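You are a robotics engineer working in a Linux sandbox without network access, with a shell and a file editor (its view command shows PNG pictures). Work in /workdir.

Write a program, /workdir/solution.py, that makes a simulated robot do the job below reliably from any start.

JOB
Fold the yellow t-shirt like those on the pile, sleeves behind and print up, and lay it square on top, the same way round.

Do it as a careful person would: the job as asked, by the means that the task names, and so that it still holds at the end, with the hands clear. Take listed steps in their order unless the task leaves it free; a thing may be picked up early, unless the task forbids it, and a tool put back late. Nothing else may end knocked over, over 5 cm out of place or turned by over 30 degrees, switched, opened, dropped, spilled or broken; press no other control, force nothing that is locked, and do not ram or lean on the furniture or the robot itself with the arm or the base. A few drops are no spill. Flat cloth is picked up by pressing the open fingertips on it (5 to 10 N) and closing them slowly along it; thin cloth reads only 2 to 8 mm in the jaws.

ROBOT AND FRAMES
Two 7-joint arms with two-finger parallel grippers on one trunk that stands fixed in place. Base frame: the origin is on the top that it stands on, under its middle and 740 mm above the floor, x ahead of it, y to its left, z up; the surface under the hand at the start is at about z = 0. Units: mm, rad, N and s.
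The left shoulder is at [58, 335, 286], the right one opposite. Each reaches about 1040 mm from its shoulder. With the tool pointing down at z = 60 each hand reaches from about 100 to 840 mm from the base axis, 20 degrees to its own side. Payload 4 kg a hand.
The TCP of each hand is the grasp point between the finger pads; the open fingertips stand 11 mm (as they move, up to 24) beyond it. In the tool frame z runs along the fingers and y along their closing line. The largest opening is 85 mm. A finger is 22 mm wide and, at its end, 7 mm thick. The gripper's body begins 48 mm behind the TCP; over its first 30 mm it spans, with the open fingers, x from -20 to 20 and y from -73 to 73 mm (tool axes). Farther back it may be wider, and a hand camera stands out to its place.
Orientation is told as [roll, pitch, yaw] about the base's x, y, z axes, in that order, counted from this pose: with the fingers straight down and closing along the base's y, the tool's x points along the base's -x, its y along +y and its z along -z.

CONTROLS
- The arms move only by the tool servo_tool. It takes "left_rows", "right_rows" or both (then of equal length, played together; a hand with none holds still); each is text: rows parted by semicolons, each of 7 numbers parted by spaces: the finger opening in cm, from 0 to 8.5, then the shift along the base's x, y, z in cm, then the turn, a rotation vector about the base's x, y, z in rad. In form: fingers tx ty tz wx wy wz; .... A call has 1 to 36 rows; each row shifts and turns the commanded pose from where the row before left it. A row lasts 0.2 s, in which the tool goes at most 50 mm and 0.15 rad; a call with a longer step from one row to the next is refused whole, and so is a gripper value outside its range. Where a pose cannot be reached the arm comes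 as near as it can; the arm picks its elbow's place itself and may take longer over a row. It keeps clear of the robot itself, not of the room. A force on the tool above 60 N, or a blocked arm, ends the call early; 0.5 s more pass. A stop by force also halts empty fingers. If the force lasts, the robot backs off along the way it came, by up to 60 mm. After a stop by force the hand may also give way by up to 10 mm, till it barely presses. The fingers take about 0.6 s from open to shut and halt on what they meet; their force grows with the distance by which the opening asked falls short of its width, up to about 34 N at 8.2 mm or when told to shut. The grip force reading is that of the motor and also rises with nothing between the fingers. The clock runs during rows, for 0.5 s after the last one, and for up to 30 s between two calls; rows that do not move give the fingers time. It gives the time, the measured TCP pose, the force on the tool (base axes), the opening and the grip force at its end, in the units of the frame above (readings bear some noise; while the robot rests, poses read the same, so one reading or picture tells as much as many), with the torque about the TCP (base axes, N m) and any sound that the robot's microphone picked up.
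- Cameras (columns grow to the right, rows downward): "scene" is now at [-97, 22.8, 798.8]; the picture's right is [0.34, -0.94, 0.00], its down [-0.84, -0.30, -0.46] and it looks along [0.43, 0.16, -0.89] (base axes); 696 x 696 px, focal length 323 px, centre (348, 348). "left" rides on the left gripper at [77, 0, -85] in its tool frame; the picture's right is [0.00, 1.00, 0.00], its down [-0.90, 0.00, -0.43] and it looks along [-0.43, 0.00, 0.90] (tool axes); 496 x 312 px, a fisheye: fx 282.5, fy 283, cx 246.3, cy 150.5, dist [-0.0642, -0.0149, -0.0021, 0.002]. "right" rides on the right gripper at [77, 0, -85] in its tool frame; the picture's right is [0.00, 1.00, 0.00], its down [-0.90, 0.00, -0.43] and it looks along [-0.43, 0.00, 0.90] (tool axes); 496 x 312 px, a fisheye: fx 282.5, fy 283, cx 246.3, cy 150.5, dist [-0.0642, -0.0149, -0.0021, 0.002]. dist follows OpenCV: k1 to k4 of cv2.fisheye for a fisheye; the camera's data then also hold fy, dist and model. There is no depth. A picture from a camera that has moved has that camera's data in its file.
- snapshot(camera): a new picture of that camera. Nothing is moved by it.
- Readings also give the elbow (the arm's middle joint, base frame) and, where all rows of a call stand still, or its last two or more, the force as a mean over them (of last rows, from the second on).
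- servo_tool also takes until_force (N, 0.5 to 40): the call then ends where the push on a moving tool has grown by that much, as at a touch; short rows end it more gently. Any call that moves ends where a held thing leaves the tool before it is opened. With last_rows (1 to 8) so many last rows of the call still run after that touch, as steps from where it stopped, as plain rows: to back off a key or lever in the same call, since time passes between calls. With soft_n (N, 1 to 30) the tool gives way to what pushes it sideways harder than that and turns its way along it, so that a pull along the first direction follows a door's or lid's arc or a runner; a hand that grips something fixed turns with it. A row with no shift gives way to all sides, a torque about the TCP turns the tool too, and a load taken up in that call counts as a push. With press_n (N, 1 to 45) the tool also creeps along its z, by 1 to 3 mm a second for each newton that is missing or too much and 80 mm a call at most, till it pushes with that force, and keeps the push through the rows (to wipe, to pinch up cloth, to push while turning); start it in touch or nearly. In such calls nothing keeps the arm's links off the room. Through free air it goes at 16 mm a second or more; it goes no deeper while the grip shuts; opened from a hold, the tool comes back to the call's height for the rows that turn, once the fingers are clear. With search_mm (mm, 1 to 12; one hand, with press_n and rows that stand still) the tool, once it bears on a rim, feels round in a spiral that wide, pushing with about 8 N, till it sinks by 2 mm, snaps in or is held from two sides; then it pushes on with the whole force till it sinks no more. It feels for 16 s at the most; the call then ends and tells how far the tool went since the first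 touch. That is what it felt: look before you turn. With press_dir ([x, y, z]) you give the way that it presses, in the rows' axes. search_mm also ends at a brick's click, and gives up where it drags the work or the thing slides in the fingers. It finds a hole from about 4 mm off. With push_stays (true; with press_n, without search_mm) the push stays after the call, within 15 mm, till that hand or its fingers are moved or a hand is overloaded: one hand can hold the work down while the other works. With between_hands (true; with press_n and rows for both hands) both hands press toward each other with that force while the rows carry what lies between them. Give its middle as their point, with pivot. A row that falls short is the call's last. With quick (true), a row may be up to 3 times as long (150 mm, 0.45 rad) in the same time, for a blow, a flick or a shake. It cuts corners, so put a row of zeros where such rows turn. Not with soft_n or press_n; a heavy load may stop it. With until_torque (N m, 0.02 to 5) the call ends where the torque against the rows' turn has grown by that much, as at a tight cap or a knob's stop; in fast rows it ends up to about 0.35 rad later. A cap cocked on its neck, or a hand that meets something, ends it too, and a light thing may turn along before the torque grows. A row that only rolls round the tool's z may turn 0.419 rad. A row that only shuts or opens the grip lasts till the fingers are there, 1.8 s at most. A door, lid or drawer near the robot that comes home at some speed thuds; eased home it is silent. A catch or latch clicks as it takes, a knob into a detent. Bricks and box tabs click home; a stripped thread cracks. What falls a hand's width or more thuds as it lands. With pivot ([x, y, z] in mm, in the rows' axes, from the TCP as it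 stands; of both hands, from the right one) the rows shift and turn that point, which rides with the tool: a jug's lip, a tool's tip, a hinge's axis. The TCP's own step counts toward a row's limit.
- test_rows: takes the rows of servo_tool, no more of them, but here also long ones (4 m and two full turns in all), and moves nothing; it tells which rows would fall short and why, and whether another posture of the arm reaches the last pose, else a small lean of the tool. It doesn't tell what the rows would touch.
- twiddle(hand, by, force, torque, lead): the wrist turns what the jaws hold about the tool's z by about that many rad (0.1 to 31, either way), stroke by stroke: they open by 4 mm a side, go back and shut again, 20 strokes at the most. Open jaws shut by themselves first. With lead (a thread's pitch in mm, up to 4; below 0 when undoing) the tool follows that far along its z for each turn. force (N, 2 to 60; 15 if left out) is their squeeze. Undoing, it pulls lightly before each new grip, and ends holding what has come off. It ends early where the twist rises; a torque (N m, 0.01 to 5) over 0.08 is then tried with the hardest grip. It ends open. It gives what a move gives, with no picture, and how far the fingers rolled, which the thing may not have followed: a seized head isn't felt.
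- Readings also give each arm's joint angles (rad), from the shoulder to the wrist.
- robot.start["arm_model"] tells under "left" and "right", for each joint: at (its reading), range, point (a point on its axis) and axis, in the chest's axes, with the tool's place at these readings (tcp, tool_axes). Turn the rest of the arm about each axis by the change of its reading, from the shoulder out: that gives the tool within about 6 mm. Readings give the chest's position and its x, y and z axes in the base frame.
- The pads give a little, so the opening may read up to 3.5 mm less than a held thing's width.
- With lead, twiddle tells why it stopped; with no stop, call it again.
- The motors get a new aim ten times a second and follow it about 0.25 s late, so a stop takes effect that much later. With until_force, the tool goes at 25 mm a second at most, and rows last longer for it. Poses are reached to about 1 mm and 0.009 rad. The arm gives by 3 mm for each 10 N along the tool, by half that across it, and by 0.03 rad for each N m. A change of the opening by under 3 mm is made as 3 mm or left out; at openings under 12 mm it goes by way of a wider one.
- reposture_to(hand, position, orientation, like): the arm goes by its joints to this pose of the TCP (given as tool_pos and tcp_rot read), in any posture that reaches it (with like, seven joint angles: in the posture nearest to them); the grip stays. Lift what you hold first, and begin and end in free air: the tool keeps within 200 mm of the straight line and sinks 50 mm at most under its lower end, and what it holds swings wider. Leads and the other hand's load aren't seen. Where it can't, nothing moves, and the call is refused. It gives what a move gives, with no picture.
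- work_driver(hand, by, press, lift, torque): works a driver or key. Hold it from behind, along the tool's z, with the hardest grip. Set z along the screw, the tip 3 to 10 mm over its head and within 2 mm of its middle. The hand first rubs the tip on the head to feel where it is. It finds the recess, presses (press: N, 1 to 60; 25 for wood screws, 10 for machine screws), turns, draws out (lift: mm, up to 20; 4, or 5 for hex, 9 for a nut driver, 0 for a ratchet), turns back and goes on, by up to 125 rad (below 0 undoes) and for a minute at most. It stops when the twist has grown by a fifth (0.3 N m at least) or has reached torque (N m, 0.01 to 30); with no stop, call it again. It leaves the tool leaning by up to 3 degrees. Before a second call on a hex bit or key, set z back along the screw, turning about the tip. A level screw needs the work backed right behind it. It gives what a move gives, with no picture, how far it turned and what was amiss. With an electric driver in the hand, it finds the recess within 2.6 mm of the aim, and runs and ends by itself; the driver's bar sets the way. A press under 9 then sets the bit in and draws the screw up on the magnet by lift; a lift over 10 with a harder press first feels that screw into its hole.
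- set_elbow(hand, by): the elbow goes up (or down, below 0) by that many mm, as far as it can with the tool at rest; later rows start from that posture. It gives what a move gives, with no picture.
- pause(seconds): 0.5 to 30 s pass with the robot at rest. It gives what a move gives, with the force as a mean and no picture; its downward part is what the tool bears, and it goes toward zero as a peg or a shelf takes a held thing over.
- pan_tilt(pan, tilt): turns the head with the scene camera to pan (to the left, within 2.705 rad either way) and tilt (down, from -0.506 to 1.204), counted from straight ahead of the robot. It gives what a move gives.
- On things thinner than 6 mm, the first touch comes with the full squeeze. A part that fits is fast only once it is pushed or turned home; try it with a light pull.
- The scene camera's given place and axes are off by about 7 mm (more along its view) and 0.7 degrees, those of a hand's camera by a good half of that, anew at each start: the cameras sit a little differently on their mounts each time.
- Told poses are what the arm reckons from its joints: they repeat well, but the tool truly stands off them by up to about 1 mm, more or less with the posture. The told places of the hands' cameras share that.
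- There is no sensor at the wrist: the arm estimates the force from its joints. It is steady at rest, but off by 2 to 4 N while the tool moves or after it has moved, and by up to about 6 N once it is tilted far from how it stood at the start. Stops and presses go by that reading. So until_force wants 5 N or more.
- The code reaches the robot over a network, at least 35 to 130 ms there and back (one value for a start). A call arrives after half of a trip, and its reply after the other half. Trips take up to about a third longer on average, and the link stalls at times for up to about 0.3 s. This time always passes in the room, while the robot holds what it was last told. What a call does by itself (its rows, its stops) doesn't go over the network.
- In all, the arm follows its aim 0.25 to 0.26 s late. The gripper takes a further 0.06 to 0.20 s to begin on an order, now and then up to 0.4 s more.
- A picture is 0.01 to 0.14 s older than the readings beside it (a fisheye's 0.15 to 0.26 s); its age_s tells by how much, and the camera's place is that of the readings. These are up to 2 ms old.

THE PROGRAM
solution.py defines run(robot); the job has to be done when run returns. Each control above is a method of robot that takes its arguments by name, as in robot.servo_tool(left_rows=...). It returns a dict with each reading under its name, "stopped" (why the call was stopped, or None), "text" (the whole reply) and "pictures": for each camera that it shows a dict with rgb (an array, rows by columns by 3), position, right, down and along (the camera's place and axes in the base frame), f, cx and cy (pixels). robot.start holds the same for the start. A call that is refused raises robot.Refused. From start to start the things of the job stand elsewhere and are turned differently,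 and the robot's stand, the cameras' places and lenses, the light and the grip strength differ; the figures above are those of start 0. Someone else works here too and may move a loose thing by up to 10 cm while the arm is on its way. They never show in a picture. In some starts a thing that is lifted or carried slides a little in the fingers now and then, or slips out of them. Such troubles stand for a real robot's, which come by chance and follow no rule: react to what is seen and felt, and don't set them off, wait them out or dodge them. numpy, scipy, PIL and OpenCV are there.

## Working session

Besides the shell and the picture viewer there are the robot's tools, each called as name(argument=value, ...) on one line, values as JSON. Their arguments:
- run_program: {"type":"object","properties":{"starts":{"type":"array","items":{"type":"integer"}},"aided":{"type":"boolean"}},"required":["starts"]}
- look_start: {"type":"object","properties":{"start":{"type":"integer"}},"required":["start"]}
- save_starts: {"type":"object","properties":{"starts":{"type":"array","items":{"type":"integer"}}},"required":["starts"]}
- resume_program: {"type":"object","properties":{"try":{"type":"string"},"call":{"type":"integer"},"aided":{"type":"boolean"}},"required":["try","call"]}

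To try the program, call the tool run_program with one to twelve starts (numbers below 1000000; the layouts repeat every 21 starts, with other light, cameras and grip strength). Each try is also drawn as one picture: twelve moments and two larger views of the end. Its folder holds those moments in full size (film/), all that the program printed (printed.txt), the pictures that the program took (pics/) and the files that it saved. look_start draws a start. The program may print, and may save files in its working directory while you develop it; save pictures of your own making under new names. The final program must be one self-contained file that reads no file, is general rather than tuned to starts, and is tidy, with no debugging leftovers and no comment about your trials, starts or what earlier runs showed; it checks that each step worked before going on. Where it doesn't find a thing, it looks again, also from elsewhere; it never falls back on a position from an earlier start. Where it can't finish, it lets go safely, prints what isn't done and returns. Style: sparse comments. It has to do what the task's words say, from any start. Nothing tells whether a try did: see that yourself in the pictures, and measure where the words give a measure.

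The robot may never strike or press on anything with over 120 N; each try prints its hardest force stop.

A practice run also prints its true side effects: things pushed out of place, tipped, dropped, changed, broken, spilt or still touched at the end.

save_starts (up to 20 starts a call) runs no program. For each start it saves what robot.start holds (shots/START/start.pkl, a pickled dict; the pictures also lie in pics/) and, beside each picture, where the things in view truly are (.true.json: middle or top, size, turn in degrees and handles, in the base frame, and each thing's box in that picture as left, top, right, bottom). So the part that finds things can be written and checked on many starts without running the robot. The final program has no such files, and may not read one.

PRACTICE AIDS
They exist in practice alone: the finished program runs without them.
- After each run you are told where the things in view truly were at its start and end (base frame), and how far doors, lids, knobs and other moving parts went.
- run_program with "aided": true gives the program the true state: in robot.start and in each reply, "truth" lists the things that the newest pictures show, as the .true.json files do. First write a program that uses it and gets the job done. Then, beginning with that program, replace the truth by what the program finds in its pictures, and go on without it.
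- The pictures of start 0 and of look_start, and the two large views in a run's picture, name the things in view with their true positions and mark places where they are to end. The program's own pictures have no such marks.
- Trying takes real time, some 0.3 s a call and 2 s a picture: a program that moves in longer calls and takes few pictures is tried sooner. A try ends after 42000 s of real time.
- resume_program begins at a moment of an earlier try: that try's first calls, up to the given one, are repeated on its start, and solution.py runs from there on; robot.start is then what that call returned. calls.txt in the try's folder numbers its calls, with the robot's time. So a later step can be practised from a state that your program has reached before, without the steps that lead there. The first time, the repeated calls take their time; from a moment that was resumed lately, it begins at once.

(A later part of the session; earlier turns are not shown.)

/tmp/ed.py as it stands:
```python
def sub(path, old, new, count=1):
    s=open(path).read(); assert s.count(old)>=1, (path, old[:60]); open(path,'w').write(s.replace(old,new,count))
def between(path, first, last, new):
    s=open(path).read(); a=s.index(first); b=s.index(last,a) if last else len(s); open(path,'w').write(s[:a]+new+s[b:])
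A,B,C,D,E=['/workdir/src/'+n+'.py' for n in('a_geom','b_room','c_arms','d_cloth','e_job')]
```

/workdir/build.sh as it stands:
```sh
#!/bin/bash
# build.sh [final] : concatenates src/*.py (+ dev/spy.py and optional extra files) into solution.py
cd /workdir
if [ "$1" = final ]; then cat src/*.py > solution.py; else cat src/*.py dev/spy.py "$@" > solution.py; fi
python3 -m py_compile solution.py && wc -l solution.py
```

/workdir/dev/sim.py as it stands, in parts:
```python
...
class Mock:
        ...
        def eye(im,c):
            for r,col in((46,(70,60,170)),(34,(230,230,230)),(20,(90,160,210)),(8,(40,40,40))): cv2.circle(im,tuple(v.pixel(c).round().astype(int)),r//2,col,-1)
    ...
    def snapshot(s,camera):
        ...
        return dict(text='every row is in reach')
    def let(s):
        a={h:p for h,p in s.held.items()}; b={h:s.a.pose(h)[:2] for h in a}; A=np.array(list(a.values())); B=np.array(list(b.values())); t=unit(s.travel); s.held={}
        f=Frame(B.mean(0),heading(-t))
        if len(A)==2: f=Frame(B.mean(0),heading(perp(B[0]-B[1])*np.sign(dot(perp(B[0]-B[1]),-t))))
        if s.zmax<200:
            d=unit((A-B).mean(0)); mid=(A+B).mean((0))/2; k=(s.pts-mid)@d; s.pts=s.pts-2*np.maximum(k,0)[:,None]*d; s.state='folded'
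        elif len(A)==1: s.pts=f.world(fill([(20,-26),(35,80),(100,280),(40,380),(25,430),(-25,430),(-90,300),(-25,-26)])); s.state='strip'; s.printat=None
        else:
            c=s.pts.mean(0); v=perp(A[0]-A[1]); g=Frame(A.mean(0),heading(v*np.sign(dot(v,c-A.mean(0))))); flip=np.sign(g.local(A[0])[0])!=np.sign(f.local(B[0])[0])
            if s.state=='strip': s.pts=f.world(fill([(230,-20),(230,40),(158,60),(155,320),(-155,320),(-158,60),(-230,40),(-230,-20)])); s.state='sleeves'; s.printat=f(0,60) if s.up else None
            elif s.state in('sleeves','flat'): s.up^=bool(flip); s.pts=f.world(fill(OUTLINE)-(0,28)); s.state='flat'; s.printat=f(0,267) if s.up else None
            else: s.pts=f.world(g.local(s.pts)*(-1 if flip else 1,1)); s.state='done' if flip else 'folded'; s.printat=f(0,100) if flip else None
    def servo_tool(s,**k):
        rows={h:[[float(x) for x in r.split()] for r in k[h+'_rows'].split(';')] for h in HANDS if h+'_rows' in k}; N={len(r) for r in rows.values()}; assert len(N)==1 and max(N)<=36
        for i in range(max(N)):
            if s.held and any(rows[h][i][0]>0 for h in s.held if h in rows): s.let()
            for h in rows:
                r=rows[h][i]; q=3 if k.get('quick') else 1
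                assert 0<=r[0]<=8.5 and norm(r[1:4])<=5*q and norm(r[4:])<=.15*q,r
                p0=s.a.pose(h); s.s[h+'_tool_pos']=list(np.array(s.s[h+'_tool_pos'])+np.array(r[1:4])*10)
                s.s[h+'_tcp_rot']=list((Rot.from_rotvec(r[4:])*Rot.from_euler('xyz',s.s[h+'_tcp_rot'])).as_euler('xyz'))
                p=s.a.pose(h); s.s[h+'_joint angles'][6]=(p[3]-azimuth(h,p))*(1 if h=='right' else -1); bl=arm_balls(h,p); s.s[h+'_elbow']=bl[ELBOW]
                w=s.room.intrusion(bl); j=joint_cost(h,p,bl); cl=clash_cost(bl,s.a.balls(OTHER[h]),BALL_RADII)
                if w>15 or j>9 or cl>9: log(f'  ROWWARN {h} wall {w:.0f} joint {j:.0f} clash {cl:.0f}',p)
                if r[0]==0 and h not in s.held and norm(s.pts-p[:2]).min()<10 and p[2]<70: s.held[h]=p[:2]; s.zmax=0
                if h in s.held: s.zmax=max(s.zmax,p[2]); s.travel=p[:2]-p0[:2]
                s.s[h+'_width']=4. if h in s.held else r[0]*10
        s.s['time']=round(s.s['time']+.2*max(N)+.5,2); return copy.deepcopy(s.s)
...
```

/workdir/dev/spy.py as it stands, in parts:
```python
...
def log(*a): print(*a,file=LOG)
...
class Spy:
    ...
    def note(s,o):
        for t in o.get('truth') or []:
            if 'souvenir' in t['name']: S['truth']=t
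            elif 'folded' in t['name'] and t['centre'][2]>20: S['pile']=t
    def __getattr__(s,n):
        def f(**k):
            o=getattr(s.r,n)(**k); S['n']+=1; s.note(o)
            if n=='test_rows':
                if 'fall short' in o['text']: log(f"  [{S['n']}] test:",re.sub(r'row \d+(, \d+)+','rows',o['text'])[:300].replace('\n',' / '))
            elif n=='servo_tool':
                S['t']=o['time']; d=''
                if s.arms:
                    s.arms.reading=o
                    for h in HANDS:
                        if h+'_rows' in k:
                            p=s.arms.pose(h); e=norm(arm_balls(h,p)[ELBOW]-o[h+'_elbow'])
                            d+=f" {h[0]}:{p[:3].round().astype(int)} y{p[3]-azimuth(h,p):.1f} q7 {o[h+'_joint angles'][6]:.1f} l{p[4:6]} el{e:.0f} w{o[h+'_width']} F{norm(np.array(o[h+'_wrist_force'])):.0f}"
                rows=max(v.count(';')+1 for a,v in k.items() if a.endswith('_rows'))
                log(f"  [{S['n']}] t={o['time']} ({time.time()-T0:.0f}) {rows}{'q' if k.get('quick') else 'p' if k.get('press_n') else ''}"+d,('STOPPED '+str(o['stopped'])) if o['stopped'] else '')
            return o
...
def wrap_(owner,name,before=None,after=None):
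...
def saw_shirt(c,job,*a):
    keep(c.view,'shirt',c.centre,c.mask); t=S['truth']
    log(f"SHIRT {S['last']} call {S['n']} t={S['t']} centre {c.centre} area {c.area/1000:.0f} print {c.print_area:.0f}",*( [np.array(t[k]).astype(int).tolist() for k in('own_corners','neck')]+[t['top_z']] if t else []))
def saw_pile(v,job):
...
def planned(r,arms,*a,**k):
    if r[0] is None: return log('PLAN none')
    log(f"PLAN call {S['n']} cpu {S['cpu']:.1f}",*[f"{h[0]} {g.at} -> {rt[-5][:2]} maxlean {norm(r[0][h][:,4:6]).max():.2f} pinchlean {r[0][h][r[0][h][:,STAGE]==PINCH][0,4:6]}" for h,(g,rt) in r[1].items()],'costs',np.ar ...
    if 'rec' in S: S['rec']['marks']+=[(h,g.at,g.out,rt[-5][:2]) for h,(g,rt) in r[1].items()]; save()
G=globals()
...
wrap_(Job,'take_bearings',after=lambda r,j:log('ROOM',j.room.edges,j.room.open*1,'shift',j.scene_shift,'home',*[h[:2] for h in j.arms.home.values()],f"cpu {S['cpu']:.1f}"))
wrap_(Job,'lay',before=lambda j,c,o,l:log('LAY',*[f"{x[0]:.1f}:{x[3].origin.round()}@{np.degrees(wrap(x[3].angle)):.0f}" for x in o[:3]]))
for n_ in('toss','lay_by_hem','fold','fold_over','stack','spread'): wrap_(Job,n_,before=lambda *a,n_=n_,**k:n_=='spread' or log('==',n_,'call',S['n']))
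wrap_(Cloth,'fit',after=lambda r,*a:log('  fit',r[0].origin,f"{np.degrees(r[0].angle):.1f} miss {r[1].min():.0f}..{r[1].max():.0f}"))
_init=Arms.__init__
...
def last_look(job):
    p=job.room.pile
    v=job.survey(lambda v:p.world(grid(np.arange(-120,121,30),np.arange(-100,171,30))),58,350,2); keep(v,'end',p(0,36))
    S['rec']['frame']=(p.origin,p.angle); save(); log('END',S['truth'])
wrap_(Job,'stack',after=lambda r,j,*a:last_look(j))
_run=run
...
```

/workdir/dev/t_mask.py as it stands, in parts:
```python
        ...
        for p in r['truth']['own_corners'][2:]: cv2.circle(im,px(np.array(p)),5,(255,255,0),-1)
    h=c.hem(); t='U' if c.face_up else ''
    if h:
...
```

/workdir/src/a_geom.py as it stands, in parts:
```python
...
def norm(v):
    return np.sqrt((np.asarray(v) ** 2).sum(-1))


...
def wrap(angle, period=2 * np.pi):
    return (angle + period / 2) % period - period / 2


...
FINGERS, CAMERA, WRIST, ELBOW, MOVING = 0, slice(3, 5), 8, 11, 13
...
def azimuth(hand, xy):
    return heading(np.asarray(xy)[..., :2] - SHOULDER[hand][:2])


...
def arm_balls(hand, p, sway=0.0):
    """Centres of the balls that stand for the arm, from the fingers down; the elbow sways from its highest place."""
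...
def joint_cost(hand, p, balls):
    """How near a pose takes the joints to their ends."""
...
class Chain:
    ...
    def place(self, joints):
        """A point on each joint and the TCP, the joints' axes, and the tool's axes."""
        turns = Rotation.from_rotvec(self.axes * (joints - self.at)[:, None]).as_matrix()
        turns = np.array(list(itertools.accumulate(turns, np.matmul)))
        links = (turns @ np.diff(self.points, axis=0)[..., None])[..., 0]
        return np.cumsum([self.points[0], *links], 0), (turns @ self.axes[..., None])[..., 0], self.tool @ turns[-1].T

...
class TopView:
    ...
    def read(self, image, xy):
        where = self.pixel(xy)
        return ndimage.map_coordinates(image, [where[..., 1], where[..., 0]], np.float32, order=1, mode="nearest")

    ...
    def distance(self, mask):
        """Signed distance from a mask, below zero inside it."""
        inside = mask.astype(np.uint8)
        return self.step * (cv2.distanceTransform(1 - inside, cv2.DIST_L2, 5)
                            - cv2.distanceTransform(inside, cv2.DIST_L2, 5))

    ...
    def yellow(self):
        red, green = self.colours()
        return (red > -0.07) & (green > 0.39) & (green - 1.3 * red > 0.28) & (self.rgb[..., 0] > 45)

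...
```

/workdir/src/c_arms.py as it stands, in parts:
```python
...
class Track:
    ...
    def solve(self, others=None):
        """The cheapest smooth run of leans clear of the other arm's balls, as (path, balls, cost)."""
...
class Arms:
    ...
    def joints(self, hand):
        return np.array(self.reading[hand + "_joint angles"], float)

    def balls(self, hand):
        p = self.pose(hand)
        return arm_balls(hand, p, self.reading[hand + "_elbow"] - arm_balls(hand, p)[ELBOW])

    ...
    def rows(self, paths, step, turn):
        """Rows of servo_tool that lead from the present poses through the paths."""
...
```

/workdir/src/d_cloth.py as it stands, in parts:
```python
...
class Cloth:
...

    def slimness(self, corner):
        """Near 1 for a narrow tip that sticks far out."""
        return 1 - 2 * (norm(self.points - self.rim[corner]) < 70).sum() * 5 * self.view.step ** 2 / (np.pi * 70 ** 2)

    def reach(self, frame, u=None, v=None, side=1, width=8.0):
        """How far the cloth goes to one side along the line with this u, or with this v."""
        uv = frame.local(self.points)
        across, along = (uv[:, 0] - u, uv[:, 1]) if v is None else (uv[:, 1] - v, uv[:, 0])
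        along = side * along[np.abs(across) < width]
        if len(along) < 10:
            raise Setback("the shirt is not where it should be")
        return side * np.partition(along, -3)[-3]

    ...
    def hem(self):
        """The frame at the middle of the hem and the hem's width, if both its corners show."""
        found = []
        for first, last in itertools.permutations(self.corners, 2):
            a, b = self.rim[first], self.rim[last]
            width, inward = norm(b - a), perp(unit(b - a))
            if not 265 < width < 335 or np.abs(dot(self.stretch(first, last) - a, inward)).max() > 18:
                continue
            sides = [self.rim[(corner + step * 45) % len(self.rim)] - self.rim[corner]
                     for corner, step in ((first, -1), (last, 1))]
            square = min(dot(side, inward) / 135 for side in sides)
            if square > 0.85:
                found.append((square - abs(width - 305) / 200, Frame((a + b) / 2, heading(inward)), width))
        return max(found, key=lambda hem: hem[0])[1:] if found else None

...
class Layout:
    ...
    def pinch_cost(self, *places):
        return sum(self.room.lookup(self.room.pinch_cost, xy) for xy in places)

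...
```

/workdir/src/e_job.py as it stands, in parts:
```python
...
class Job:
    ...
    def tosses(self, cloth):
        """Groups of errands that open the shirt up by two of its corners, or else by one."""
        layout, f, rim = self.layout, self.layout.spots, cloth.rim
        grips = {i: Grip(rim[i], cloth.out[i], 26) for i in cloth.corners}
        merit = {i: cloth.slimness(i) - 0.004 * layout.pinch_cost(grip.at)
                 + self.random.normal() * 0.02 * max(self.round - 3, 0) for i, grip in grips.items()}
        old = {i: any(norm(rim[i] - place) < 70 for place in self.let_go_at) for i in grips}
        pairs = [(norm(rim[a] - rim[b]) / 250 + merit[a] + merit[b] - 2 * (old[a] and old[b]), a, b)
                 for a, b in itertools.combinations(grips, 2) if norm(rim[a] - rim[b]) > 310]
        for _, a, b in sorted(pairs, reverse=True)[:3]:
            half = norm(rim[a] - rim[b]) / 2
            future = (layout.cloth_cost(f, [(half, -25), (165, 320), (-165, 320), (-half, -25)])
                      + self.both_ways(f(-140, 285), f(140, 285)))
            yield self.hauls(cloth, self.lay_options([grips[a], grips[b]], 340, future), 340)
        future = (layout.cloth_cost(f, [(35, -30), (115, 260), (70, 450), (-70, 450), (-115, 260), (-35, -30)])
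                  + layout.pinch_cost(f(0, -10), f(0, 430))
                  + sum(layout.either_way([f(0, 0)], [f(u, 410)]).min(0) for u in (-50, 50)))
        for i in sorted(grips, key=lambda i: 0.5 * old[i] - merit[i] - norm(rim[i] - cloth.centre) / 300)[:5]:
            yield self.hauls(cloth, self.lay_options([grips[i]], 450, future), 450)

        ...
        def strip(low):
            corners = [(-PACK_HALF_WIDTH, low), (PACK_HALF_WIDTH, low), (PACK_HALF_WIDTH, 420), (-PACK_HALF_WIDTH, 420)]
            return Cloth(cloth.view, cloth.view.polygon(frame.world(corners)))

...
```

View /workdir/v/a.png

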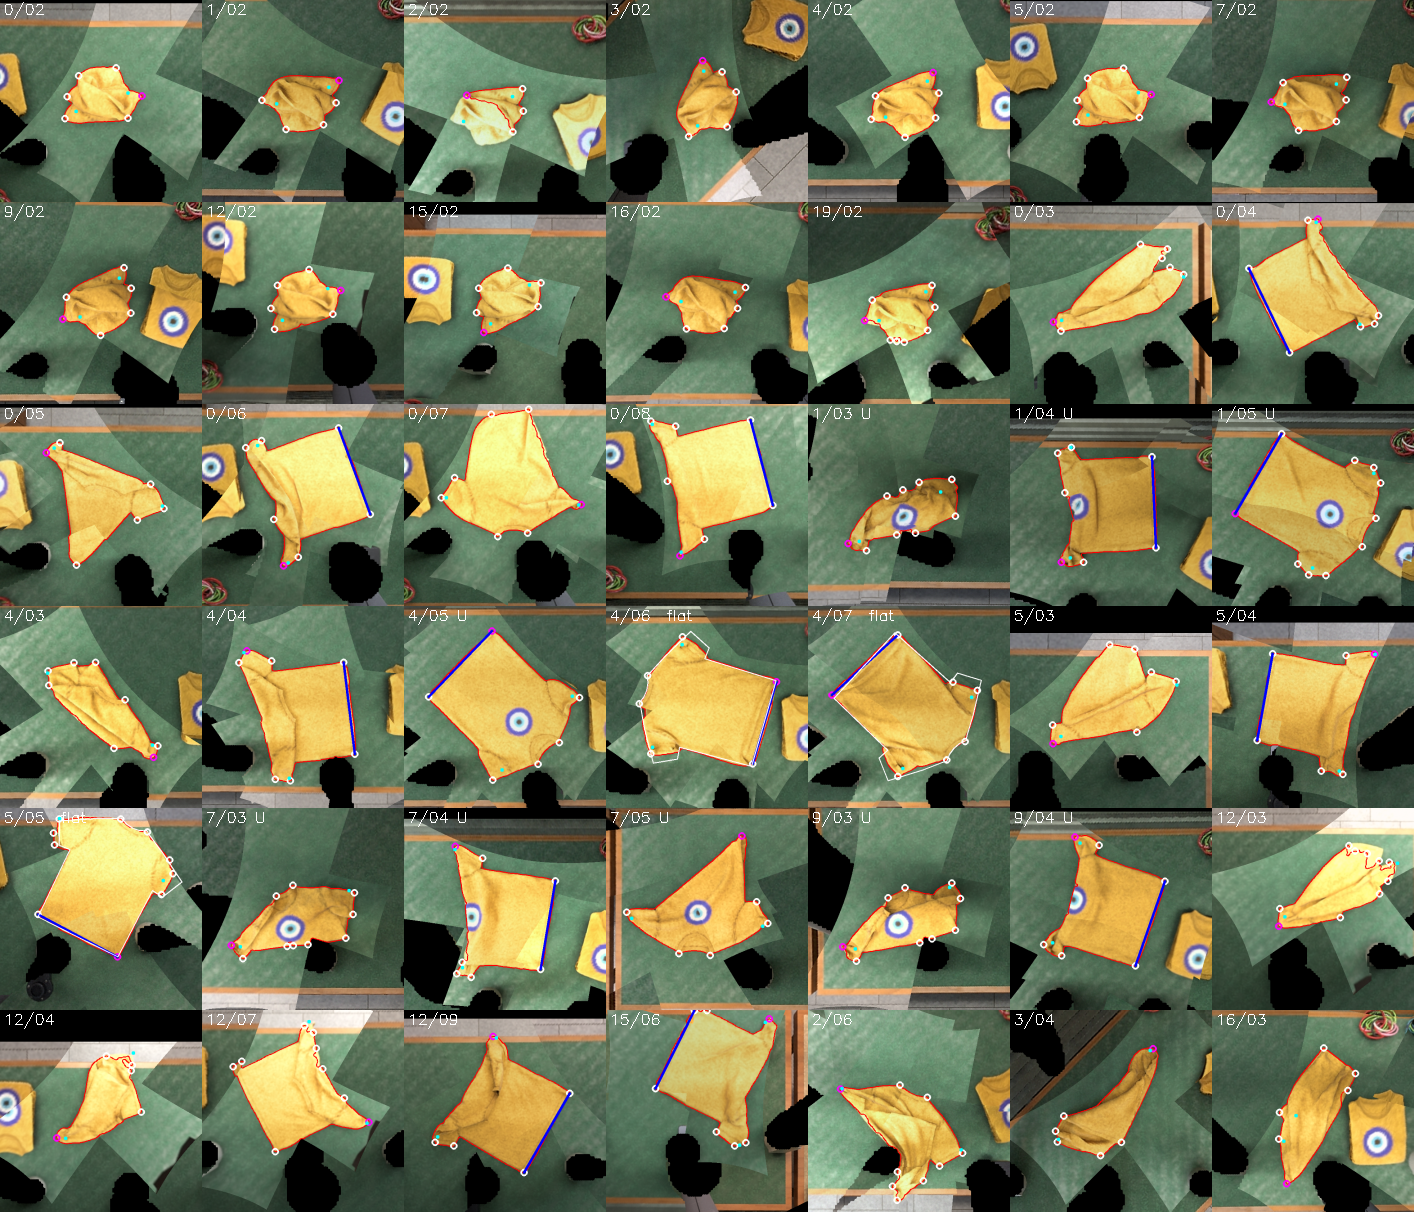

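```bash
cd /workdir && python3 - <<'EOF'
exec(open('/tmp/ed.py').read())
sub(A,'''        return (red > -0.07) & (green > 0.39) & (green - 1.3 * red > 0.28) & (self.rgb[..., 0] > 45)''','''        plain = (red > -0.07) & (green > 0.39) & (green - 1.3 * red > 0.28) & (self.rgb[..., 0] > 45)
        glaring = (self.rgb[..., :2].min(-1) > 212) & (green > 0.2) & (green - 2 * red > 0.2)
        return plain | glaring''')
sub(A,'''        return self.step * (cv2.distanceTransform(1 - inside, cv2.DIST_L2, 5)
                            - cv2.distanceTransform(inside, cv2.DIST_L2, 5))''','''        pixels = cv2.distanceTransform(1 - inside, cv2.DIST_L2, 5) - cv2.distanceTransform(inside, cv2.DIST_L2, 5)
        return self.step * np.clip(pixels, -1e4, 1e4)''')
EOF
cat >> dev/t_mask.py <<'EOF'
EOF
sed -i 's/^    h=c.hem(); t=/    if "02_shirt" in f:\n        tips=np.array(r["truth"]["own_corners"][2:])[:,:2]; sl=lambda i,R:1-2*(norm(c.points-c.rim[i])<R).sum()*5*v.step**2\/(np.pi*R*R)\n        print(f[-20:-12],*[("S" if 20<norm(tips-c.rim[i]).min()<55 and norm(np.array(r["truth"]["neck"][:2])-c.rim[i])>80 else "-")+f"{norm(c.rim[i]-c.centre):.0f},{sl(i,70):.2f},{sl(i,120):.2f}" for i in best[:4]])\n    h=c.hem(); t=/' dev/t_mask.py
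R=runs/012_start; python3 dev/t_mask.py .36 7 ${R}{0,1,2,3,4,5,7,9,12,15,16,19}/02_shirt.pkl  ${R}12/0[345678]_shirt.pkl ${R}2/0[345]_shirt.pkl
```

```text
_start0/ -143,0.49,0.46 S144,0.43,0.49 -116,0.29,0.31 -118,0.22,0.32
_start1/ S145,0.47,0.50 -141,0.45,0.46 -114,0.27,0.29 -117,0.19,0.25
_start2/ -142,0.57,0.52 S135,0.47,0.50 -108,0.30,0.34 -101,0.23,0.22
_start3/ S141,0.46,0.50 -138,0.46,0.46 -114,0.29,0.32 -115,0.19,0.26
_start4/ S141,0.45,0.49 -138,0.45,0.46 -114,0.29,0.31 -116,0.20,0.33
_start5/ -141,0.48,0.46 S143,0.43,0.49 -115,0.28,0.30 -118,0.22,0.33
_start7/ -144,0.49,0.48 S144,0.47,0.50 -114,0.28,0.31 -111,0.21,0.27
_start9/ -144,0.47,0.47 S145,0.47,0.50 -115,0.27,0.30 -112,0.23,0.27
start12/ -137,0.47,0.47 S139,0.44,0.49 -112,0.30,0.31 -113,0.20,0.26
start15/ S138,0.46,0.50 -134,0.46,0.45 -110,0.28,0.30 -114,0.21,0.34
start16/ -141,0.49,0.47 S146,0.47,0.51 -115,0.28,0.30 -110,0.22,0.28
start19/ S139,0.47,0.50 -137,0.46,0.47 -109,0.28,0.29 -106,0.22,0.27
```

View /workdir/v/a.png

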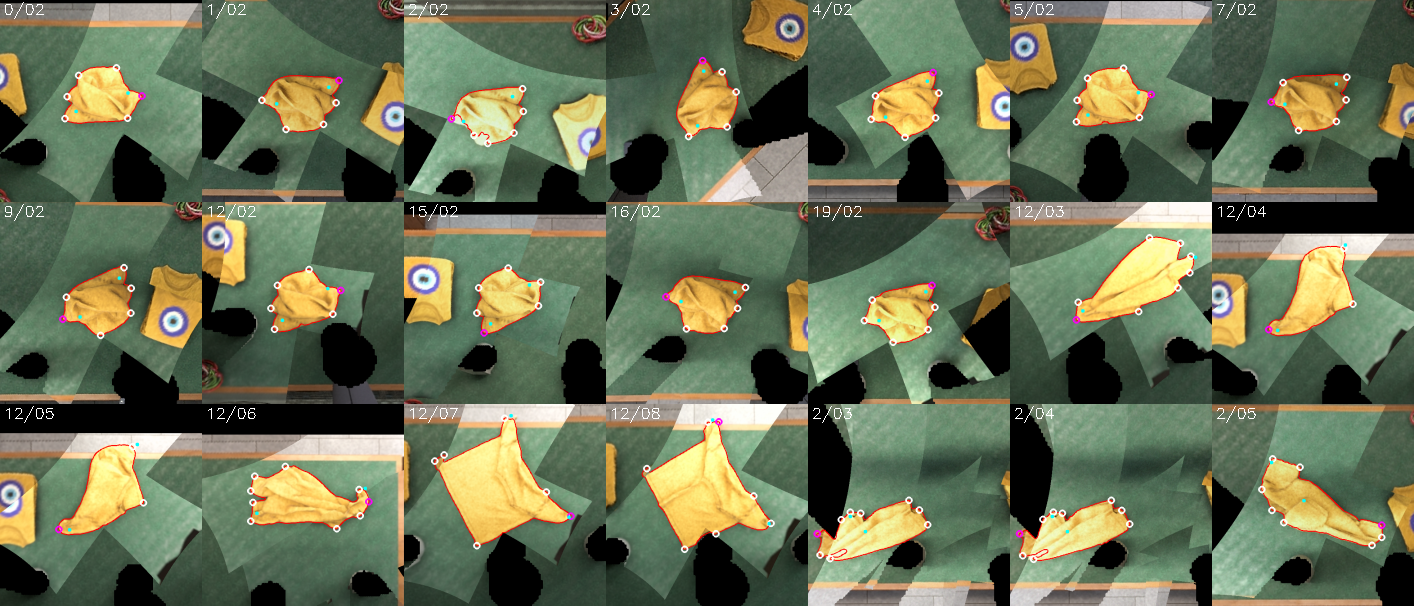

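```bash
cd /workdir && python3 - <<'EOF'
exec(open('/tmp/ed.py').read())
between(D,"    def slimness(self","    def reach(",'''    def slimness(self, corner, radius):
        """Near 1 for a narrow tip that sticks out, near 0 on a straight edge."""
        inside = (norm(self.points - self.rim[corner]) < radius).sum() * 5 * self.view.step ** 2
        return 1 - 2 * inside / (np.pi * radius ** 2)

''')
sub(D,"step * 45)","step * 35)"); sub(D,"/ 135 for side","/ 105 for side"); sub(D,"square > 0.85","square > 0.82")
sub(E,"merit = {i: cloth.slimness(i) - 0.004 * layout.pinch_cost(grip.at)","merit = {i: cloth.slimness(i, 120) - 0.002 * layout.pinch_cost(grip.at)")
sub(E,"pairs = [(norm(rim[a] - rim[b]) / 250 + merit[a] + merit[b] - 2 * (old[a] and old[b]), a, b)",
      "tip = {i: merit[i] + cloth.slimness(i, 60) - old[i] * 0 for i in grips}\n        pairs = [(norm(rim[a] - rim[b]) / 125 + tip[a] + tip[b] - 4 * (old[a] and old[b]), a, b)")
sub(E," - old[i] * 0 for"," for")
sub(E,"norm(rim[i] - cloth.centre) / 300)[:5]","norm(rim[i] - cloth.centre) / 600)[:5]")
S='/workdir/dev/sim.py'
sub(S,"s.s[h+'_joint angles'][6]=(p[3]-azimuth(h,p))*(1 if h=='right' else -1); bl=arm_balls(h,p); s.s[h+'_elbow']=bl[ELBOW]","q=s.ik(h,s.a.joints(h)); bl=s.a.balls(h)")
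sub(S,"j=joint_cost(h,p,bl);","j=joint_cost(h,p,bl)+99*((q<s.a.chains[h].limits[:,0])|(q>s.a.chains[h].limits[:,1])).any();")
sub(S,"    def let(s):",'''    def ik(s,h,q):
        C=s.a.chains[h]; pos=np.array(s.s[h+'_tool_pos']); goal=(Rot.from_euler('xyz',s.s[h+'_tcp_rot']).as_matrix()@np.diag([-1,1,-1.])).T
        for k in range(8):
            P,X,T=C.place(q); m=np.r_[(pos-P[-1])/1000,np.cross(T,goal).sum(0)/2]*(1/(5-k) if k<5 else 1); J=np.c_[np.cross(X,P[-1]-P[:-1])/1000,X]
            q=q+J@np.linalg.solve(J.T@J+1e-4*np.eye(6),m)
        s.s[h+'_joint angles']=list(q); s.s[h+'_elbow']=C.place(q)[0][3]; return q
    def reposture_to(s,hand,position,orientation,like):
        s.ik(hand,np.array(like)); s.s['time']+=1.6; return copy.deepcopy(s.s)
    def let(s):''')
P='/workdir/dev/spy.py'
sub(P,'''area {c.area/1000:.0f} print {c.print_area:.0f}"''','''area {c.mask.sum()*c.view.step**2/1000:.0f} up {c.face_up}"''')
sub(P,"wrap_(Job,'lay',before=lambda j,c,o,l:log('LAY',*[f\"{x[0]:.1f}:{x[3].origin.round()}@{np.degrees(wrap(x[3].angle)):.0f}\" for x in o[:3]]))",
"wrap_(Job,'hauls',before=lambda j,c,o,l:log('==',{450:'t1',340:'t2'}.get(l,'hem'),'call',S['n'],'\\nLAY',*[f\"{x[0]:.1f}:{x[3].origin.round()}@{np.degrees(wrap(x[3].angle)):.0f}\" for x in o[:3]]))")
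between(P,"for n_ in('toss'","wrap_(Cloth,'fit'","for n_ in('can_fold','fold','side_folds','half_folds','stackings'): wrap_(Job,n_,before=lambda *a,n_=n_,**k:log('==',n_,'call',S['n']))\nwrap_(Job,'can_fold',before=lambda *a:S.update(dry=1),after=lambda r,*a:(S.update(dry=0),log('==','YES' if r else 'NO')))\n")
sub(P,"if 'rec' in S: S['rec']","if 'rec' in S and not S.get('dry'): S['rec']")
sub(P,"wrap_(Job,'stack',after=lambda r,j,*a:last_look(j))","wrap_(Job,'do',after=lambda r,j,*a:last_look(j))")
sub(P,"            elif n=='servo_tool':","            elif n=='reposture_to': log(f\"  [{S['n']}] repos {k['hand']} q3 {s.arms.joints(k['hand'])[2]:.2f} -> {o[k['hand']+'_joint angles'][2]:.2f}\",o['stopped'] or '')\n            elif n=='servo_tool':")
sub(P,"o=getattr(s.r,n)(**k); S['n']+=1; s.note(o)","try: o=getattr(s.r,n)(**k)\n            except s.Refused as e: log('  REFUSED',n,str(e)[:200]); raise\n            S['n']+=1; s.note(o)")
EOF
cat > dev/sum.py <<'EOF'
import sys,re,glob
ds=[f'/tmp/m_start{n}' for n in sys.argv[2:]] if sys.argv[1]=='m' else sorted(glob.glob(f'/workdir/runs/{sys.argv[1]}_start*'),key=lambda d:int(d.split('start')[1]))
for d in ds:
    o=[]
    for l in open(d+'/log.txt'):
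        if l.startswith('=='): o.append({'t1':'t','t2':'T','hem':'H','can_fold':'[','YES':']','NO':'NO]','fold':'|','side_folds':'F','half_folds':'G','stackings':'S'}.get(l.split()[1],l.split()[1]))
        elif l.startswith('SHIRT') and sys.argv[1]!='m': o.append('#'+l.split()[1][:2])
        elif l.startswith('LAY') and sys.argv[1]=='m': o.append('('+l.split(':')[0][4:]+'@'+l.split('@')[1].split()[0]+')')
        elif l.startswith('PLAN call'): o.append('%.0f '%min(float(x) for x in l.split('costs')[1].strip(' []\n').split() or [0]))
        elif l.startswith('PLAN none'): o.append('x ')
        elif l.startswith('!!'): o.append('<'+' '.join(l.split()[3:])[:34]+'>')
        elif l.startswith(('Traceback','PILE not','  REFUSED')): o.append('<'+l.strip()[:24]+'>')
        elif 'ROWWARN' in l and (not o or o[-1][0]!='W'): o.append('W['+' '.join(l.split()[1:8])+']')
        elif 'STOPPED' in l: o.append('{'+l.split()[0]+re.sub(r'stopped in row \d+ |the arm was ','',l.split('STOPPED')[1].strip())[:56]+'}')
        elif l.startswith('DONE'): o.append(' '+l.strip()[5:])
    print(d.split('start')[1],''.join(o)[:int(sys.argv[2]) if len(sys.argv)>2 and sys.argv[1]!='m' else 420])
EOF
cat > dev/simall.sh <<'EOF'
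#!/bin/bash
cd /workdir; export OMP_NUM_THREADS=1 OPENBLAS_NUM_THREADS=1
echo "$@" | tr ' ' '\n' | xargs -P2 -n1 python3 dev/sim.py
python3 dev/sum.py m "$@"
EOF
./build.sh && time dev/simall.sh 0 1 2 3 5 9 19 25
```

```text
1491 solution.py
The shirt is not folded and on the pile: the hands cannot get at the shirt
0 t(0.3@120)0 T(3.3@-75)10 H(9.8@-0)2 [FFGS0 0 30 1 ]|F0 F1 G7 S1  t 144.6 real 49
1 t(0.2@-121)0 T(5.9@-106)0 H(23.3@-121)26 [FFGS0 0 9 3 ]|F0 F1 G8 S3  t 161.1 real 94
2 t(0.4@75)0 T(8.4@-105)2 H(18.9@-105)x H(9.5@75)4 W[right wall -385 joint 0 clash 21][FFGS2 2 6 x NO]H(19.1@-105)7 W[left wall -62 joint 99 clash 0][FFGS1 0 11 3 ]|F1 F0 G10 S3  t 164.0 real 101
3 t(0.8@135)1 T(4.3@-120)2 H(13.9@-60)8 [FFGS2 2 7 5 ]|F2 F2 G10 S4  t 146.4 real 60
5 t(0.4@105)0 T(6.4@75)2 H(15.7@-30)3 [FFGS2 1 2 4 ]|F2 F1 G2 S3  t 155.8 real 45
9 t(0.0@-120)0 T(5.3@-105)8 H(11.8@-120)3 [FFGS0 0 5 3 ]|F0 F0 G5 S6  t 148.2 real 45
19 t(0.3@120)0 T(3.0@120)1 H(9.3@-135)4 W[right wall -153 joint 0 clash 10][FFGS1 0 2 4 ]|F1 F0 G2 Sx t(0.0@120)0 T(3.0@120)1 H(9.3@-135)4 W[right wall -153 joint 0 clash 10][FFGS1 0 2 5 ]|F1 F0 G2 Sx <the hands cannot get at the shirt> t 262.3 real 139
25 t(0.0@-120)0 T(3.3@-75)1 H(10.0@-135)1 [FFGS1 1 3 11 ]|F1 F1 G6 S11 W[left wall -46 joint 10 clash 0] t 173.6 real 52
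real	5m36.530s
user	8m49.319s
sys	0m36.269s
```

```bash
cd /workdir && grep -A14 "== stackings" /tmp/m_start19/log.txt | sed -n 17,40p | cut -c1-200; cat >> dev/spy.py <<'EOF'
_play=Arms.play
def _p(s,rows,**o):
    if not S.get('film') or o: return _play(s,rows,**o)
    n=len(next(iter(rows.values())))
    for i in range(0,n,9):
        r=_play(s,{h:x[i:i+9] for h,x in rows.items()})
        if r: return r
        if max(s.opening.values())<30: s.robot.snapshot(camera='scene')
Arms.play=_p
wrap_(Job,'stackings',after=lambda *a:S.update(film=not S.get('dry')))
wrap_(G,'carry_out',after=lambda *a:S.update(film=0))
EOF
./build.sh
```

```text
== stackings call 116
PLAN none
  [119] t=136.1 (73) 4q r:[ 241 -520  255] y-0.0 q7 -0.1 l[ 0.2 -0.2] el21 w85.0 F0 
  [121] t=137.4 (74) 4q r:[ 358 -581  200] y-0.0 q7 0.0 l[-0.  0.] el3 w85.0 F0 
PILE [ 241.9 -520.1] 0.0 match 0.91 r 45.3
  [123] t=138.9 (75) 5q l:[270  74 305] y0.0 q7 0.1 l[ 0.2 -0.2] el35 w85.0 F0 
  [125] t=140.4 (76) 5q l:[442 407 200] y-0.0 q7 -0.0 l[-0. -0.] el7 w85.0 F0 
SHIRT 09_shirt call 125 t=140.4 centre [266.9   9.1] area 42 up False
== t1 call 125 
LAY 0.0:[ 512. -374.]@120 0.1:[ 472. -414.]@120 0.1:[372.   6.]@-75
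PLAN call 126 cpu 0.4 r [382.4  -2.7] -> [ 512. -374.] maxlean 0.18 pinchlean [0. 0.] costs [0.1]
  [127] t=142.3 (77) 7q r:[401  -2  90] y0.8 q7 0.5 l[-0. -0.] el101 w38.0 F0 
  [128] t=143.2 (77) 2 r:[401  -2   7] y0.8 q7 0.4 l[-0. -0.] el100 w38.0 F0 
  [129] t=144.9 (77) 6p r:[382  -3   7] y0.8 q7 0.3 l[-0. -0.] el99 w4.0 F0 
  [130] t=151.6 (77) 31 r:[ 512 -374   10] y1.7 q7 1.3 l[-0. -0.] el78 w4.0 F0 
--
== stackings call 180
PLAN call 181 cpu 0.6 r [ 567.4 -111.5] -> [ 518.1 -160.9] maxlean 0.00 pinchlean [0. 0.] l [415.1 143.3] -> [263.1  -8.6] maxlean 0.18 pinchlean [0. 0.] costs [0.6]
PLAN call 182 cpu 0.6 r [ 388.9 -290.1] -> [ 439.2 -239.8] maxlean 0.00 pinchlean [0. 0.] l [ 134.1 -137.7] -> [286.8  15. ] maxlean 0.18 pinchlean [0. 0.] costs [0.5]
PLAN call 183 cpu 0.7 l [ 523.3 -140.6] -> [271.3 111.3] maxlean 0.45 pinchlean [-0.1 -0.2] r [ 418.6 -245.3] -> [166.6   6.6] maxlean 0.35 pinchlean [0.2 0.2] costs [1.5]
PLAN call 184 cpu 6.6 r [165.6   9. ] -> [ 311.9 -592.6] maxlean 0.40 pinchlean [0.2 0.1] l [268.3 111.7] -> [ 311.9 -447.4] maxlean 0.88 pinchlean [-0.4 -0.2] costs [5376.1 5053.6 7512.2 6013.6    5.
== YES
== fold call 184
== side_folds call 184
1502 solution.py
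```

run_program(starts=[0,1,2,3,4,5,7,9,12,15,16,19], aided=true)

```text
start 0: the program ran to its end; ended at 275 s after 126 calls; force stops 0; side effects: none; picture: runs/014_start0/film.png
truly, at the start (base frame, mm): yellow souvenir t-shirt middle [248.0, 100.0, 26.0], its own corners (two of the hem, then the upper outer ends) [[232.0, 111.0, 1.0], [252.0, 47.0, 1.0], [264.0, 7.0, 5.0], [201.0, 187.0, 1.0]], the middle of its top edge [221.0, -12.0, 1.0], 24% lying open; folded yellow t-shirt middle [257.0, 441.0, 31.0], turned 99.0 degrees; folded yellow t-shirt middle [255.0, 444.0, 10.0], turned 96.0 degrees
truly, at the end (base frame, mm): yellow souvenir t-shirt middle [300.0, 146.0, 9.0], its own corners (two of the hem, then the upper outer ends) [[36.0, 173.0, 7.0], [242.0, 108.0, 2.0], [474.0, 272.0, 13.0], [269.0, -68.0, 4.0]], the middle of its top edge [460.0, 109.0, 2.0], 62% lying open; folded yellow t-shirt middle [257.0, 441.0, 31.0], turned 99.0 degrees; folded yellow t-shirt middle [255.0, 444.0, 10.0], turned 96.0 degrees
The shirt is not folded and on the pile: the pinch came up empty

start 1: the program ran to its end; ended at 337 s after 130 calls; force stops 0; side effects: none; picture: runs/014_start1/film.png
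truly, at the start (base frame, mm): yellow souvenir t-shirt middle [273.0, 201.0, 26.0], its own corners (two of the hem, then the upper outer ends) [[288.0, 189.0, 1.0], [271.0, 254.0, 1.0], [259.0, 294.0, 5.0], [317.0, 112.0, 1.0]], the middle of its top edge [303.0, 312.0, 1.0], 23% lying open; folded yellow t-shirt middle [255.0, -113.0, 31.0], turned -118.0 degrees; folded yellow t-shirt middle [248.0, -115.0, 10.0], turned -121.0 degrees; cord bracelet bundle middle [570.0, -110.0, 17.0], turned -84.0 degrees
truly, at the end (base frame, mm): yellow souvenir t-shirt middle [376.0, 171.0, 8.0], its own corners (two of the hem, then the upper outer ends) [[363.0, 417.0, 17.0], [585.0, 311.0, 7.0], [439.0, 0.0, 13.0], [179.0, 142.0, 18.0]], the middle of its top edge [284.0, 7.0, 2.0], 84% lying open; cord bracelet bundle middle [570.0, -270.0, 17.0], turned -98.0 degrees; cord bracelet bundle middle [570.0, -110.0, 17.0], turned -84.0 degrees; folded yellow t-shirt middle [255.0, -113.0, 31.0], turned -118.0 degrees; folded yellow t-shirt middle [248.0, -115.0, 10.0], turned -121.0 degrees
The shirt is not folded and on the pile: the pinch came up empty

start 2: the program ran to its end; ended at 341 s after 122 calls; force stops 0; side effects: none; picture: runs/014_start2/film.png
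truly, at the start (base frame, mm): yellow souvenir t-shirt middle [298.0, 232.0, 26.0], its own corners (two of the hem, then the upper outer ends) [[315.0, 224.0, 1.0], [288.0, 285.0, 1.0], [270.0, 323.0, 5.0], [356.0, 152.0, 1.0]], the middle of its top edge [311.0, 346.0, 1.0], 24% lying open; folded yellow t-shirt middle [245.0, -82.0, 31.0], turned -70.0 degrees; folded yellow t-shirt middle [247.0, -88.0, 10.0], turned -73.0 degrees; cord bracelet bundle middle [570.0, -110.0, 17.0], turned -84.0 degrees
truly, at the end (base frame, mm): yellow souvenir t-shirt middle [308.0, 290.0, 3.0], its own corners (two of the hem, then the upper outer ends) [[396.0, 28.0, 15.0], [102.0, 120.0, 16.0], [108.0, 466.0, 5.0], [544.0, 357.0, 14.0]], the middle of its top edge [363.0, 482.0, 2.0], 99% lying open; cord bracelet bundle middle [570.0, -270.0, 17.0], turned -98.0 degrees; cord bracelet bundle middle [570.0, -110.0, 17.0], turned -84.0 degrees; folded yellow t-shirt middle [245.0, -82.0, 31.0], turned -70.0 degrees; folded yellow t-shirt middle [247.0, -88.0, 10.0], turned -73.0 degrees
The shirt is not folded and on the pile: the shirt would not lie flat

start 3: the program ran to its end; ended at 255 s after 129 calls; force stops 0; side effects: none; picture: runs/014_start3/film.png
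truly, at the start (base frame, mm): yellow souvenir t-shirt middle [179.0, -190.0, 26.0], its own corners (two of the hem, then the upper outer ends) [[195.0, -181.0, 1.0], [129.0, -171.0, 1.0], [88.0, -165.0, 5.0], [278.0, -186.0, 1.0]], the middle of its top edge [90.0, -118.0, 1.0], 24% lying open; folded yellow t-shirt middle [412.0, -424.0, 31.0], turned -18.0 degrees; folded yellow t-shirt middle [422.0, -430.0, 10.0], turned -21.0 degrees; cord bracelet bundle middle [693.0, -169.0, 17.0], turned -39.0 degrees
truly, at the end (base frame, mm): yellow souvenir t-shirt middle [255.0, -87.0, 8.0], its own corners (two of the hem, then the upper outer ends) [[159.0, -287.0, 13.0], [75.0, -197.0, 9.0], [317.0, -20.0, 25.0], [345.0, -54.0, 20.0]], the middle of its top edge [378.0, 68.0, 2.0], 53% lying open; folded yellow t-shirt middle [412.0, -424.0, 31.0], turned -18.0 degrees; folded yellow t-shirt middle [422.0, -430.0, 10.0], turned -21.0 degrees
The shirt is not folded and on the pile: stopped in row 8 (left hand): the arm was blocked (upper arm on something outside); the commanded pose is now the measured one

start 4: the program ran to its end; ended at 335 s after 132 calls; force stops 0; side effects: none; picture: runs/014_start4/film.png
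truly, at the start (base frame, mm): yellow souvenir t-shirt middle [229.0, 63.0, 26.0], its own corners (two of the hem, then the upper outer ends) [[248.0, 59.0, 1.0], [206.0, 111.0, 1.0], [180.0, 144.0, 5.0], [305.0, -1.0, 1.0]], the middle of its top edge [213.0, 177.0, 1.0], 24% lying open; folded yellow t-shirt middle [258.0, -252.0, 31.0], turned -88.0 degrees; cord bracelet bundle middle [570.0, -310.0, 17.0], turned -84.0 degrees; folded yellow t-shirt middle [257.0, -260.0, 10.0], turned -91.0 degrees; cord bracelet bundle middle [570.0, -470.0, 17.0], turned -98.0 degrees
truly, at the end (base frame, mm): yellow souvenir t-shirt middle [284.0, 95.0, 5.0], its own corners (two of the hem, then the upper outer ends) [[263.0, 368.0, 14.0], [527.0, 214.0, 17.0], [381.0, -42.0, 34.0], [50.0, 107.0, 7.0]], the middle of its top edge [190.0, -80.0, 2.0], 93% lying open; cord bracelet bundle middle [570.0, -470.0, 17.0], turned -98.0 degrees; cord bracelet bundle middle [570.0, -310.0, 17.0], turned -84.0 degrees; folded yellow t-shirt middle [258.0, -252.0, 31.0], turned -88.0 degrees; folded yellow t-shirt middle [257.0, -260.0, 10.0], turned -91.0 degrees
The shirt is not folded and on the pile: the pinch came up empty

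start 5: the program ran to its end; ended at 266 s after 120 calls; force stops 0; side effects: none; picture: runs/014_start5/film.png
truly, at the start (base frame, mm): yellow souvenir t-shirt middle [183.0, -29.0, 26.0], its own corners (two of the hem, then the upper outer ends) [[166.0, -19.0, 1.0], [190.0, -82.0, 1.0], [206.0, -121.0, 5.0], [129.0, 54.0, 1.0]], the middle of its top edge [164.0, -142.0, 1.0], 24% lying open; folded yellow t-shirt middle [302.0, 247.0, 31.0], turned 99.0 degrees; folded yellow t-shirt middle [300.0, 249.0, 10.0], turned 97.0 degrees
truly, at the end (base frame, mm): yellow souvenir t-shirt middle [323.0, 227.0, 55.0], its own corners (two of the hem, then the upper outer ends) [[228.0, 183.0, 43.0], [385.0, 90.0, 2.0], [295.0, 320.0, 42.0], [312.0, 244.0, 42.0]], the middle of its top edge [196.0, 266.0, 43.0], 30% lying open; folded yellow t-shirt middle [302.0, 247.0, 31.0], turned 99.0 degrees; folded yellow t-shirt middle [300.0, 249.0, 10.0], turned 97.0 degrees

start 7: the program ran to its end; ended at 381 s after 170 calls; force stops 0; side effects: none; picture: runs/014_start7/film.png
truly, at the start (base frame, mm): yellow souvenir t-shirt middle [268.0, 259.0, 26.0], its own corners (two of the hem, then the upper outer ends) [[284.0, 249.0, 1.0], [262.0, 312.0, 1.0], [248.0, 352.0, 5.0], [318.0, 173.0, 1.0]], the middle of its top edge [291.0, 371.0, 1.0], 24% lying open; folded yellow t-shirt middle [249.0, -75.0, 31.0], turned -108.0 degrees; folded yellow t-shirt middle [245.0, -81.0, 10.0], turned -110.0 degrees; cord bracelet bundle middle [570.0, -110.0, 17.0], turned -84.0 degrees; cord bracelet bundle middle [570.0, -270.0, 17.0], turned -98.0 degrees
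truly, at the end (base frame, mm): yellow souvenir t-shirt middle [346.0, 145.0, 15.0], its own corners (two of the hem, then the upper outer ends) [[249.0, 100.0, 13.0], [351.0, 51.0, 9.0], [368.0, 93.0, 9.0], [360.0, 110.0, 23.0]], the middle of its top edge [314.0, 26.0, 5.0], 31% lying open; cord bracelet bundle middle [570.0, -270.0, 17.0], turned -98.0 degrees; cord bracelet bundle middle [570.0, -110.0, 17.0], turned -84.0 degrees; folded yellow t-shirt middle [250.0, -75.0, 31.0], turned -108.0 degrees; folded yellow t-shirt middle [245.0, -81.0, 10.0], turned -110.0 degrees
The shirt is not folded and on the pile: stopped in row 15 (right hand): the held thing left the tool; the commanded pose is now the measured one

start 9: the program ran to its end; ended at 415 s after 160 calls; force stops 0; side effects: eye tee is still touched; picture: runs/014_start9/film.png
truly, at the start (base frame, mm): yellow souvenir t-shirt middle [283.0, 100.0, 26.0], its own corners (two of the hem, then the upper outer ends) [[302.0, 97.0, 1.0], [257.0, 146.0, 1.0], [228.0, 177.0, 5.0], [363.0, 41.0, 1.0]], the middle of its top edge [260.0, 212.0, 1.0], 24% lying open; folded yellow t-shirt middle [255.0, -142.0, 31.0], turned -107.0 degrees; folded yellow t-shirt middle [250.0, -150.0, 10.0], turned -109.0 degrees; cord bracelet bundle middle [570.0, -210.0, 17.0], turned -84.0 degrees
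truly, at the end (base frame, mm): yellow souvenir t-shirt middle [97.0, 84.0, 27.0], its own corners (two of the hem, then the upper outer ends) [[99.0, 144.0, 22.0], [76.0, 78.0, 111.0], [94.0, 72.0, 11.0], [155.0, -15.0, 1.0]], the middle of its top edge [-4.0, 123.0, 15.0], 21% lying open; cord bracelet bundle middle [570.0, -370.0, 17.0], turned -98.0 degrees; cord bracelet bundle middle [570.0, -210.0, 17.0], turned -84.0 degrees; folded yellow t-shirt middle [255.0, -142.0, 31.0], turned -107.0 degrees; folded yellow t-shirt middle [250.0, -150.0, 10.0], turned -109.0 degrees
The shirt is not folded and on the pile: stopped in row 22 (left hand): the held thing left the tool; the commanded pose is now the measured one

start 12: the program ran to its end; ended at 189 s after 104 calls; force stops 0; side effects: eye tee on the floor; picture: runs/014_start12/film.png
truly, at the start (base frame, mm): yellow souvenir t-shirt middle [139.0, 125.0, 26.0], its own corners (two of the hem, then the upper outer ends) [[121.0, 131.0, 1.0], [157.0, 74.0, 1.0], [180.0, 39.0, 5.0], [71.0, 196.0, 1.0]], the middle of its top edge [143.0, 10.0, 1.0], 24% lying open; folded yellow t-shirt middle [305.0, 405.0, 31.0], turned 89.0 degrees; folded yellow t-shirt middle [307.0, 415.0, 10.0], turned 86.0 degrees
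truly, at the end (base frame, mm): yellow souvenir t-shirt middle [541.0, -6.0, -716.0], its own corners (two of the hem, then the upper outer ends) [[670.0, 60.0, -729.0], [527.0, -59.0, -739.0], [493.0, 35.0, -739.0], [589.0, 94.0, -735.0]], the middle of its top edge [513.0, 22.0, -735.0], 24% lying open; folded yellow t-shirt middle [305.0, 405.0, 31.0], turned 89.0 degrees; folded yellow t-shirt middle [307.0, 415.0, 10.0], turned 86.0 degrees
The shirt is not folded and on the pile: the shirt is not in sight

start 15: the program ran to its end; ended at 298 s after 168 calls; force stops 0; side effects: none; picture: runs/014_start15/film.png
truly, at the start (base frame, mm): yellow souvenir t-shirt middle [256.0, 249.0, 26.0], its own corners (two of the hem, then the upper outer ends) [[237.0, 252.0, 1.0], [282.0, 203.0, 1.0], [311.0, 172.0, 5.0], [176.0, 308.0, 1.0]], the middle of its top edge [280.0, 137.0, 1.0], 24% lying open; folded yellow t-shirt middle [288.0, 517.0, 31.0], turned 87.0 degrees; folded yellow t-shirt middle [289.0, 529.0, 10.0], turned 84.0 degrees
truly, at the end (base frame, mm): yellow souvenir t-shirt middle [317.0, 461.0, 47.0], its own corners (two of the hem, then the upper outer ends) [[374.0, 312.0, 1.0], [338.0, 378.0, 2.0], [323.0, 586.0, 43.0], [303.0, 511.0, 48.0]], the middle of its top edge [201.0, 545.0, 45.0], 31% lying open; folded yellow t-shirt middle [288.0, 517.0, 31.0], turned 87.0 degrees; folded yellow t-shirt middle [289.0, 529.0, 10.0], turned 84.0 degrees

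start 16: the program ran to its end; ended at 413 s after 174 calls; force stops 0; side effects: none; picture: runs/014_start16/film.png
truly, at the start (base frame, mm): yellow souvenir t-shirt middle [228.0, 211.0, 26.0], its own corners (two of the hem, then the upper outer ends) [[242.0, 198.0, 1.0], [233.0, 264.0, 1.0], [227.0, 306.0, 5.0], [260.0, 118.0, 1.0]], the middle of its top edge [273.0, 317.0, 1.0], 24% lying open; cord bracelet bundle middle [520.0, -160.0, 17.0], turned -84.0 degrees; folded yellow t-shirt middle [177.0, -148.0, 31.0], turned -88.0 degrees; folded yellow t-shirt middle [176.0, -156.0, 10.0], turned -91.0 degrees
truly, at the end (base frame, mm): yellow souvenir t-shirt middle [323.0, 230.0, 7.0], its own corners (two of the hem, then the upper outer ends) [[546.0, 367.0, 20.0], [244.0, 313.0, 14.0], [312.0, -39.0, 16.0], [214.0, 422.0, 7.0]], the middle of its top edge [176.0, 161.0, 2.0], 59% lying open; cord bracelet bundle middle [520.0, -320.0, 17.0], turned -98.0 degrees; cord bracelet bundle middle [520.0, -160.0, 17.0], turned -84.0 degrees; folded yellow t-shirt middle [177.0, -148.0, 31.0], turned -88.0 degrees; folded yellow t-shirt middle [176.0, -156.0, 10.0], turned -91.0 degrees
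The shirt is not folded and on the pile: the pinch came up empty

start 19: the program ran to its end; ended at 413 s after 227 calls; force stops 0; side effects: none; picture: runs/014_start19/film.png
truly, at the start (base frame, mm): yellow souvenir t-shirt middle [283.0, -197.0, 26.0], its own corners (two of the hem, then the upper outer ends) [[300.0, -204.0, 1.0], [268.0, -146.0, 1.0], [247.0, -109.0, 5.0], [347.0, -272.0, 1.0]], the middle of its top edge [285.0, -82.0, 1.0], 24% lying open; folded yellow t-shirt middle [242.0, -519.0, 31.0], turned -117.0 degrees; cord bracelet bundle middle [570.0, -510.0, 17.0], turned -84.0 degrees; folded yellow t-shirt middle [235.0, -521.0, 10.0], turned -119.0 degrees; cord bracelet bundle middle [570.0, -670.0, 17.0], turned -98.0 degrees
truly, at the end (base frame, mm): yellow souvenir t-shirt middle [312.0, -3.0, 13.0], its own corners (two of the hem, then the upper outer ends) [[252.0, -57.0, 15.0], [294.0, -95.0, 9.0], [306.0, -19.0, 29.0], [269.0, 15.0, 20.0]], the middle of its top edge [232.0, -88.0, 2.0], 27% lying open; folded yellow t-shirt middle [242.0, -519.0, 31.0], turned -117.0 degrees; folded yellow t-shirt middle [235.0, -521.0, 10.0], turned -119.0 degrees; cord bracelet bundle middle [570.0, -510.0, 17.0], turned -84.0 degrees; cord bracelet bundle middle [570.0, -670.0, 17.0], turned -98.0 degrees
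The shirt is not folded and on the pile: the pinch came up empty
```

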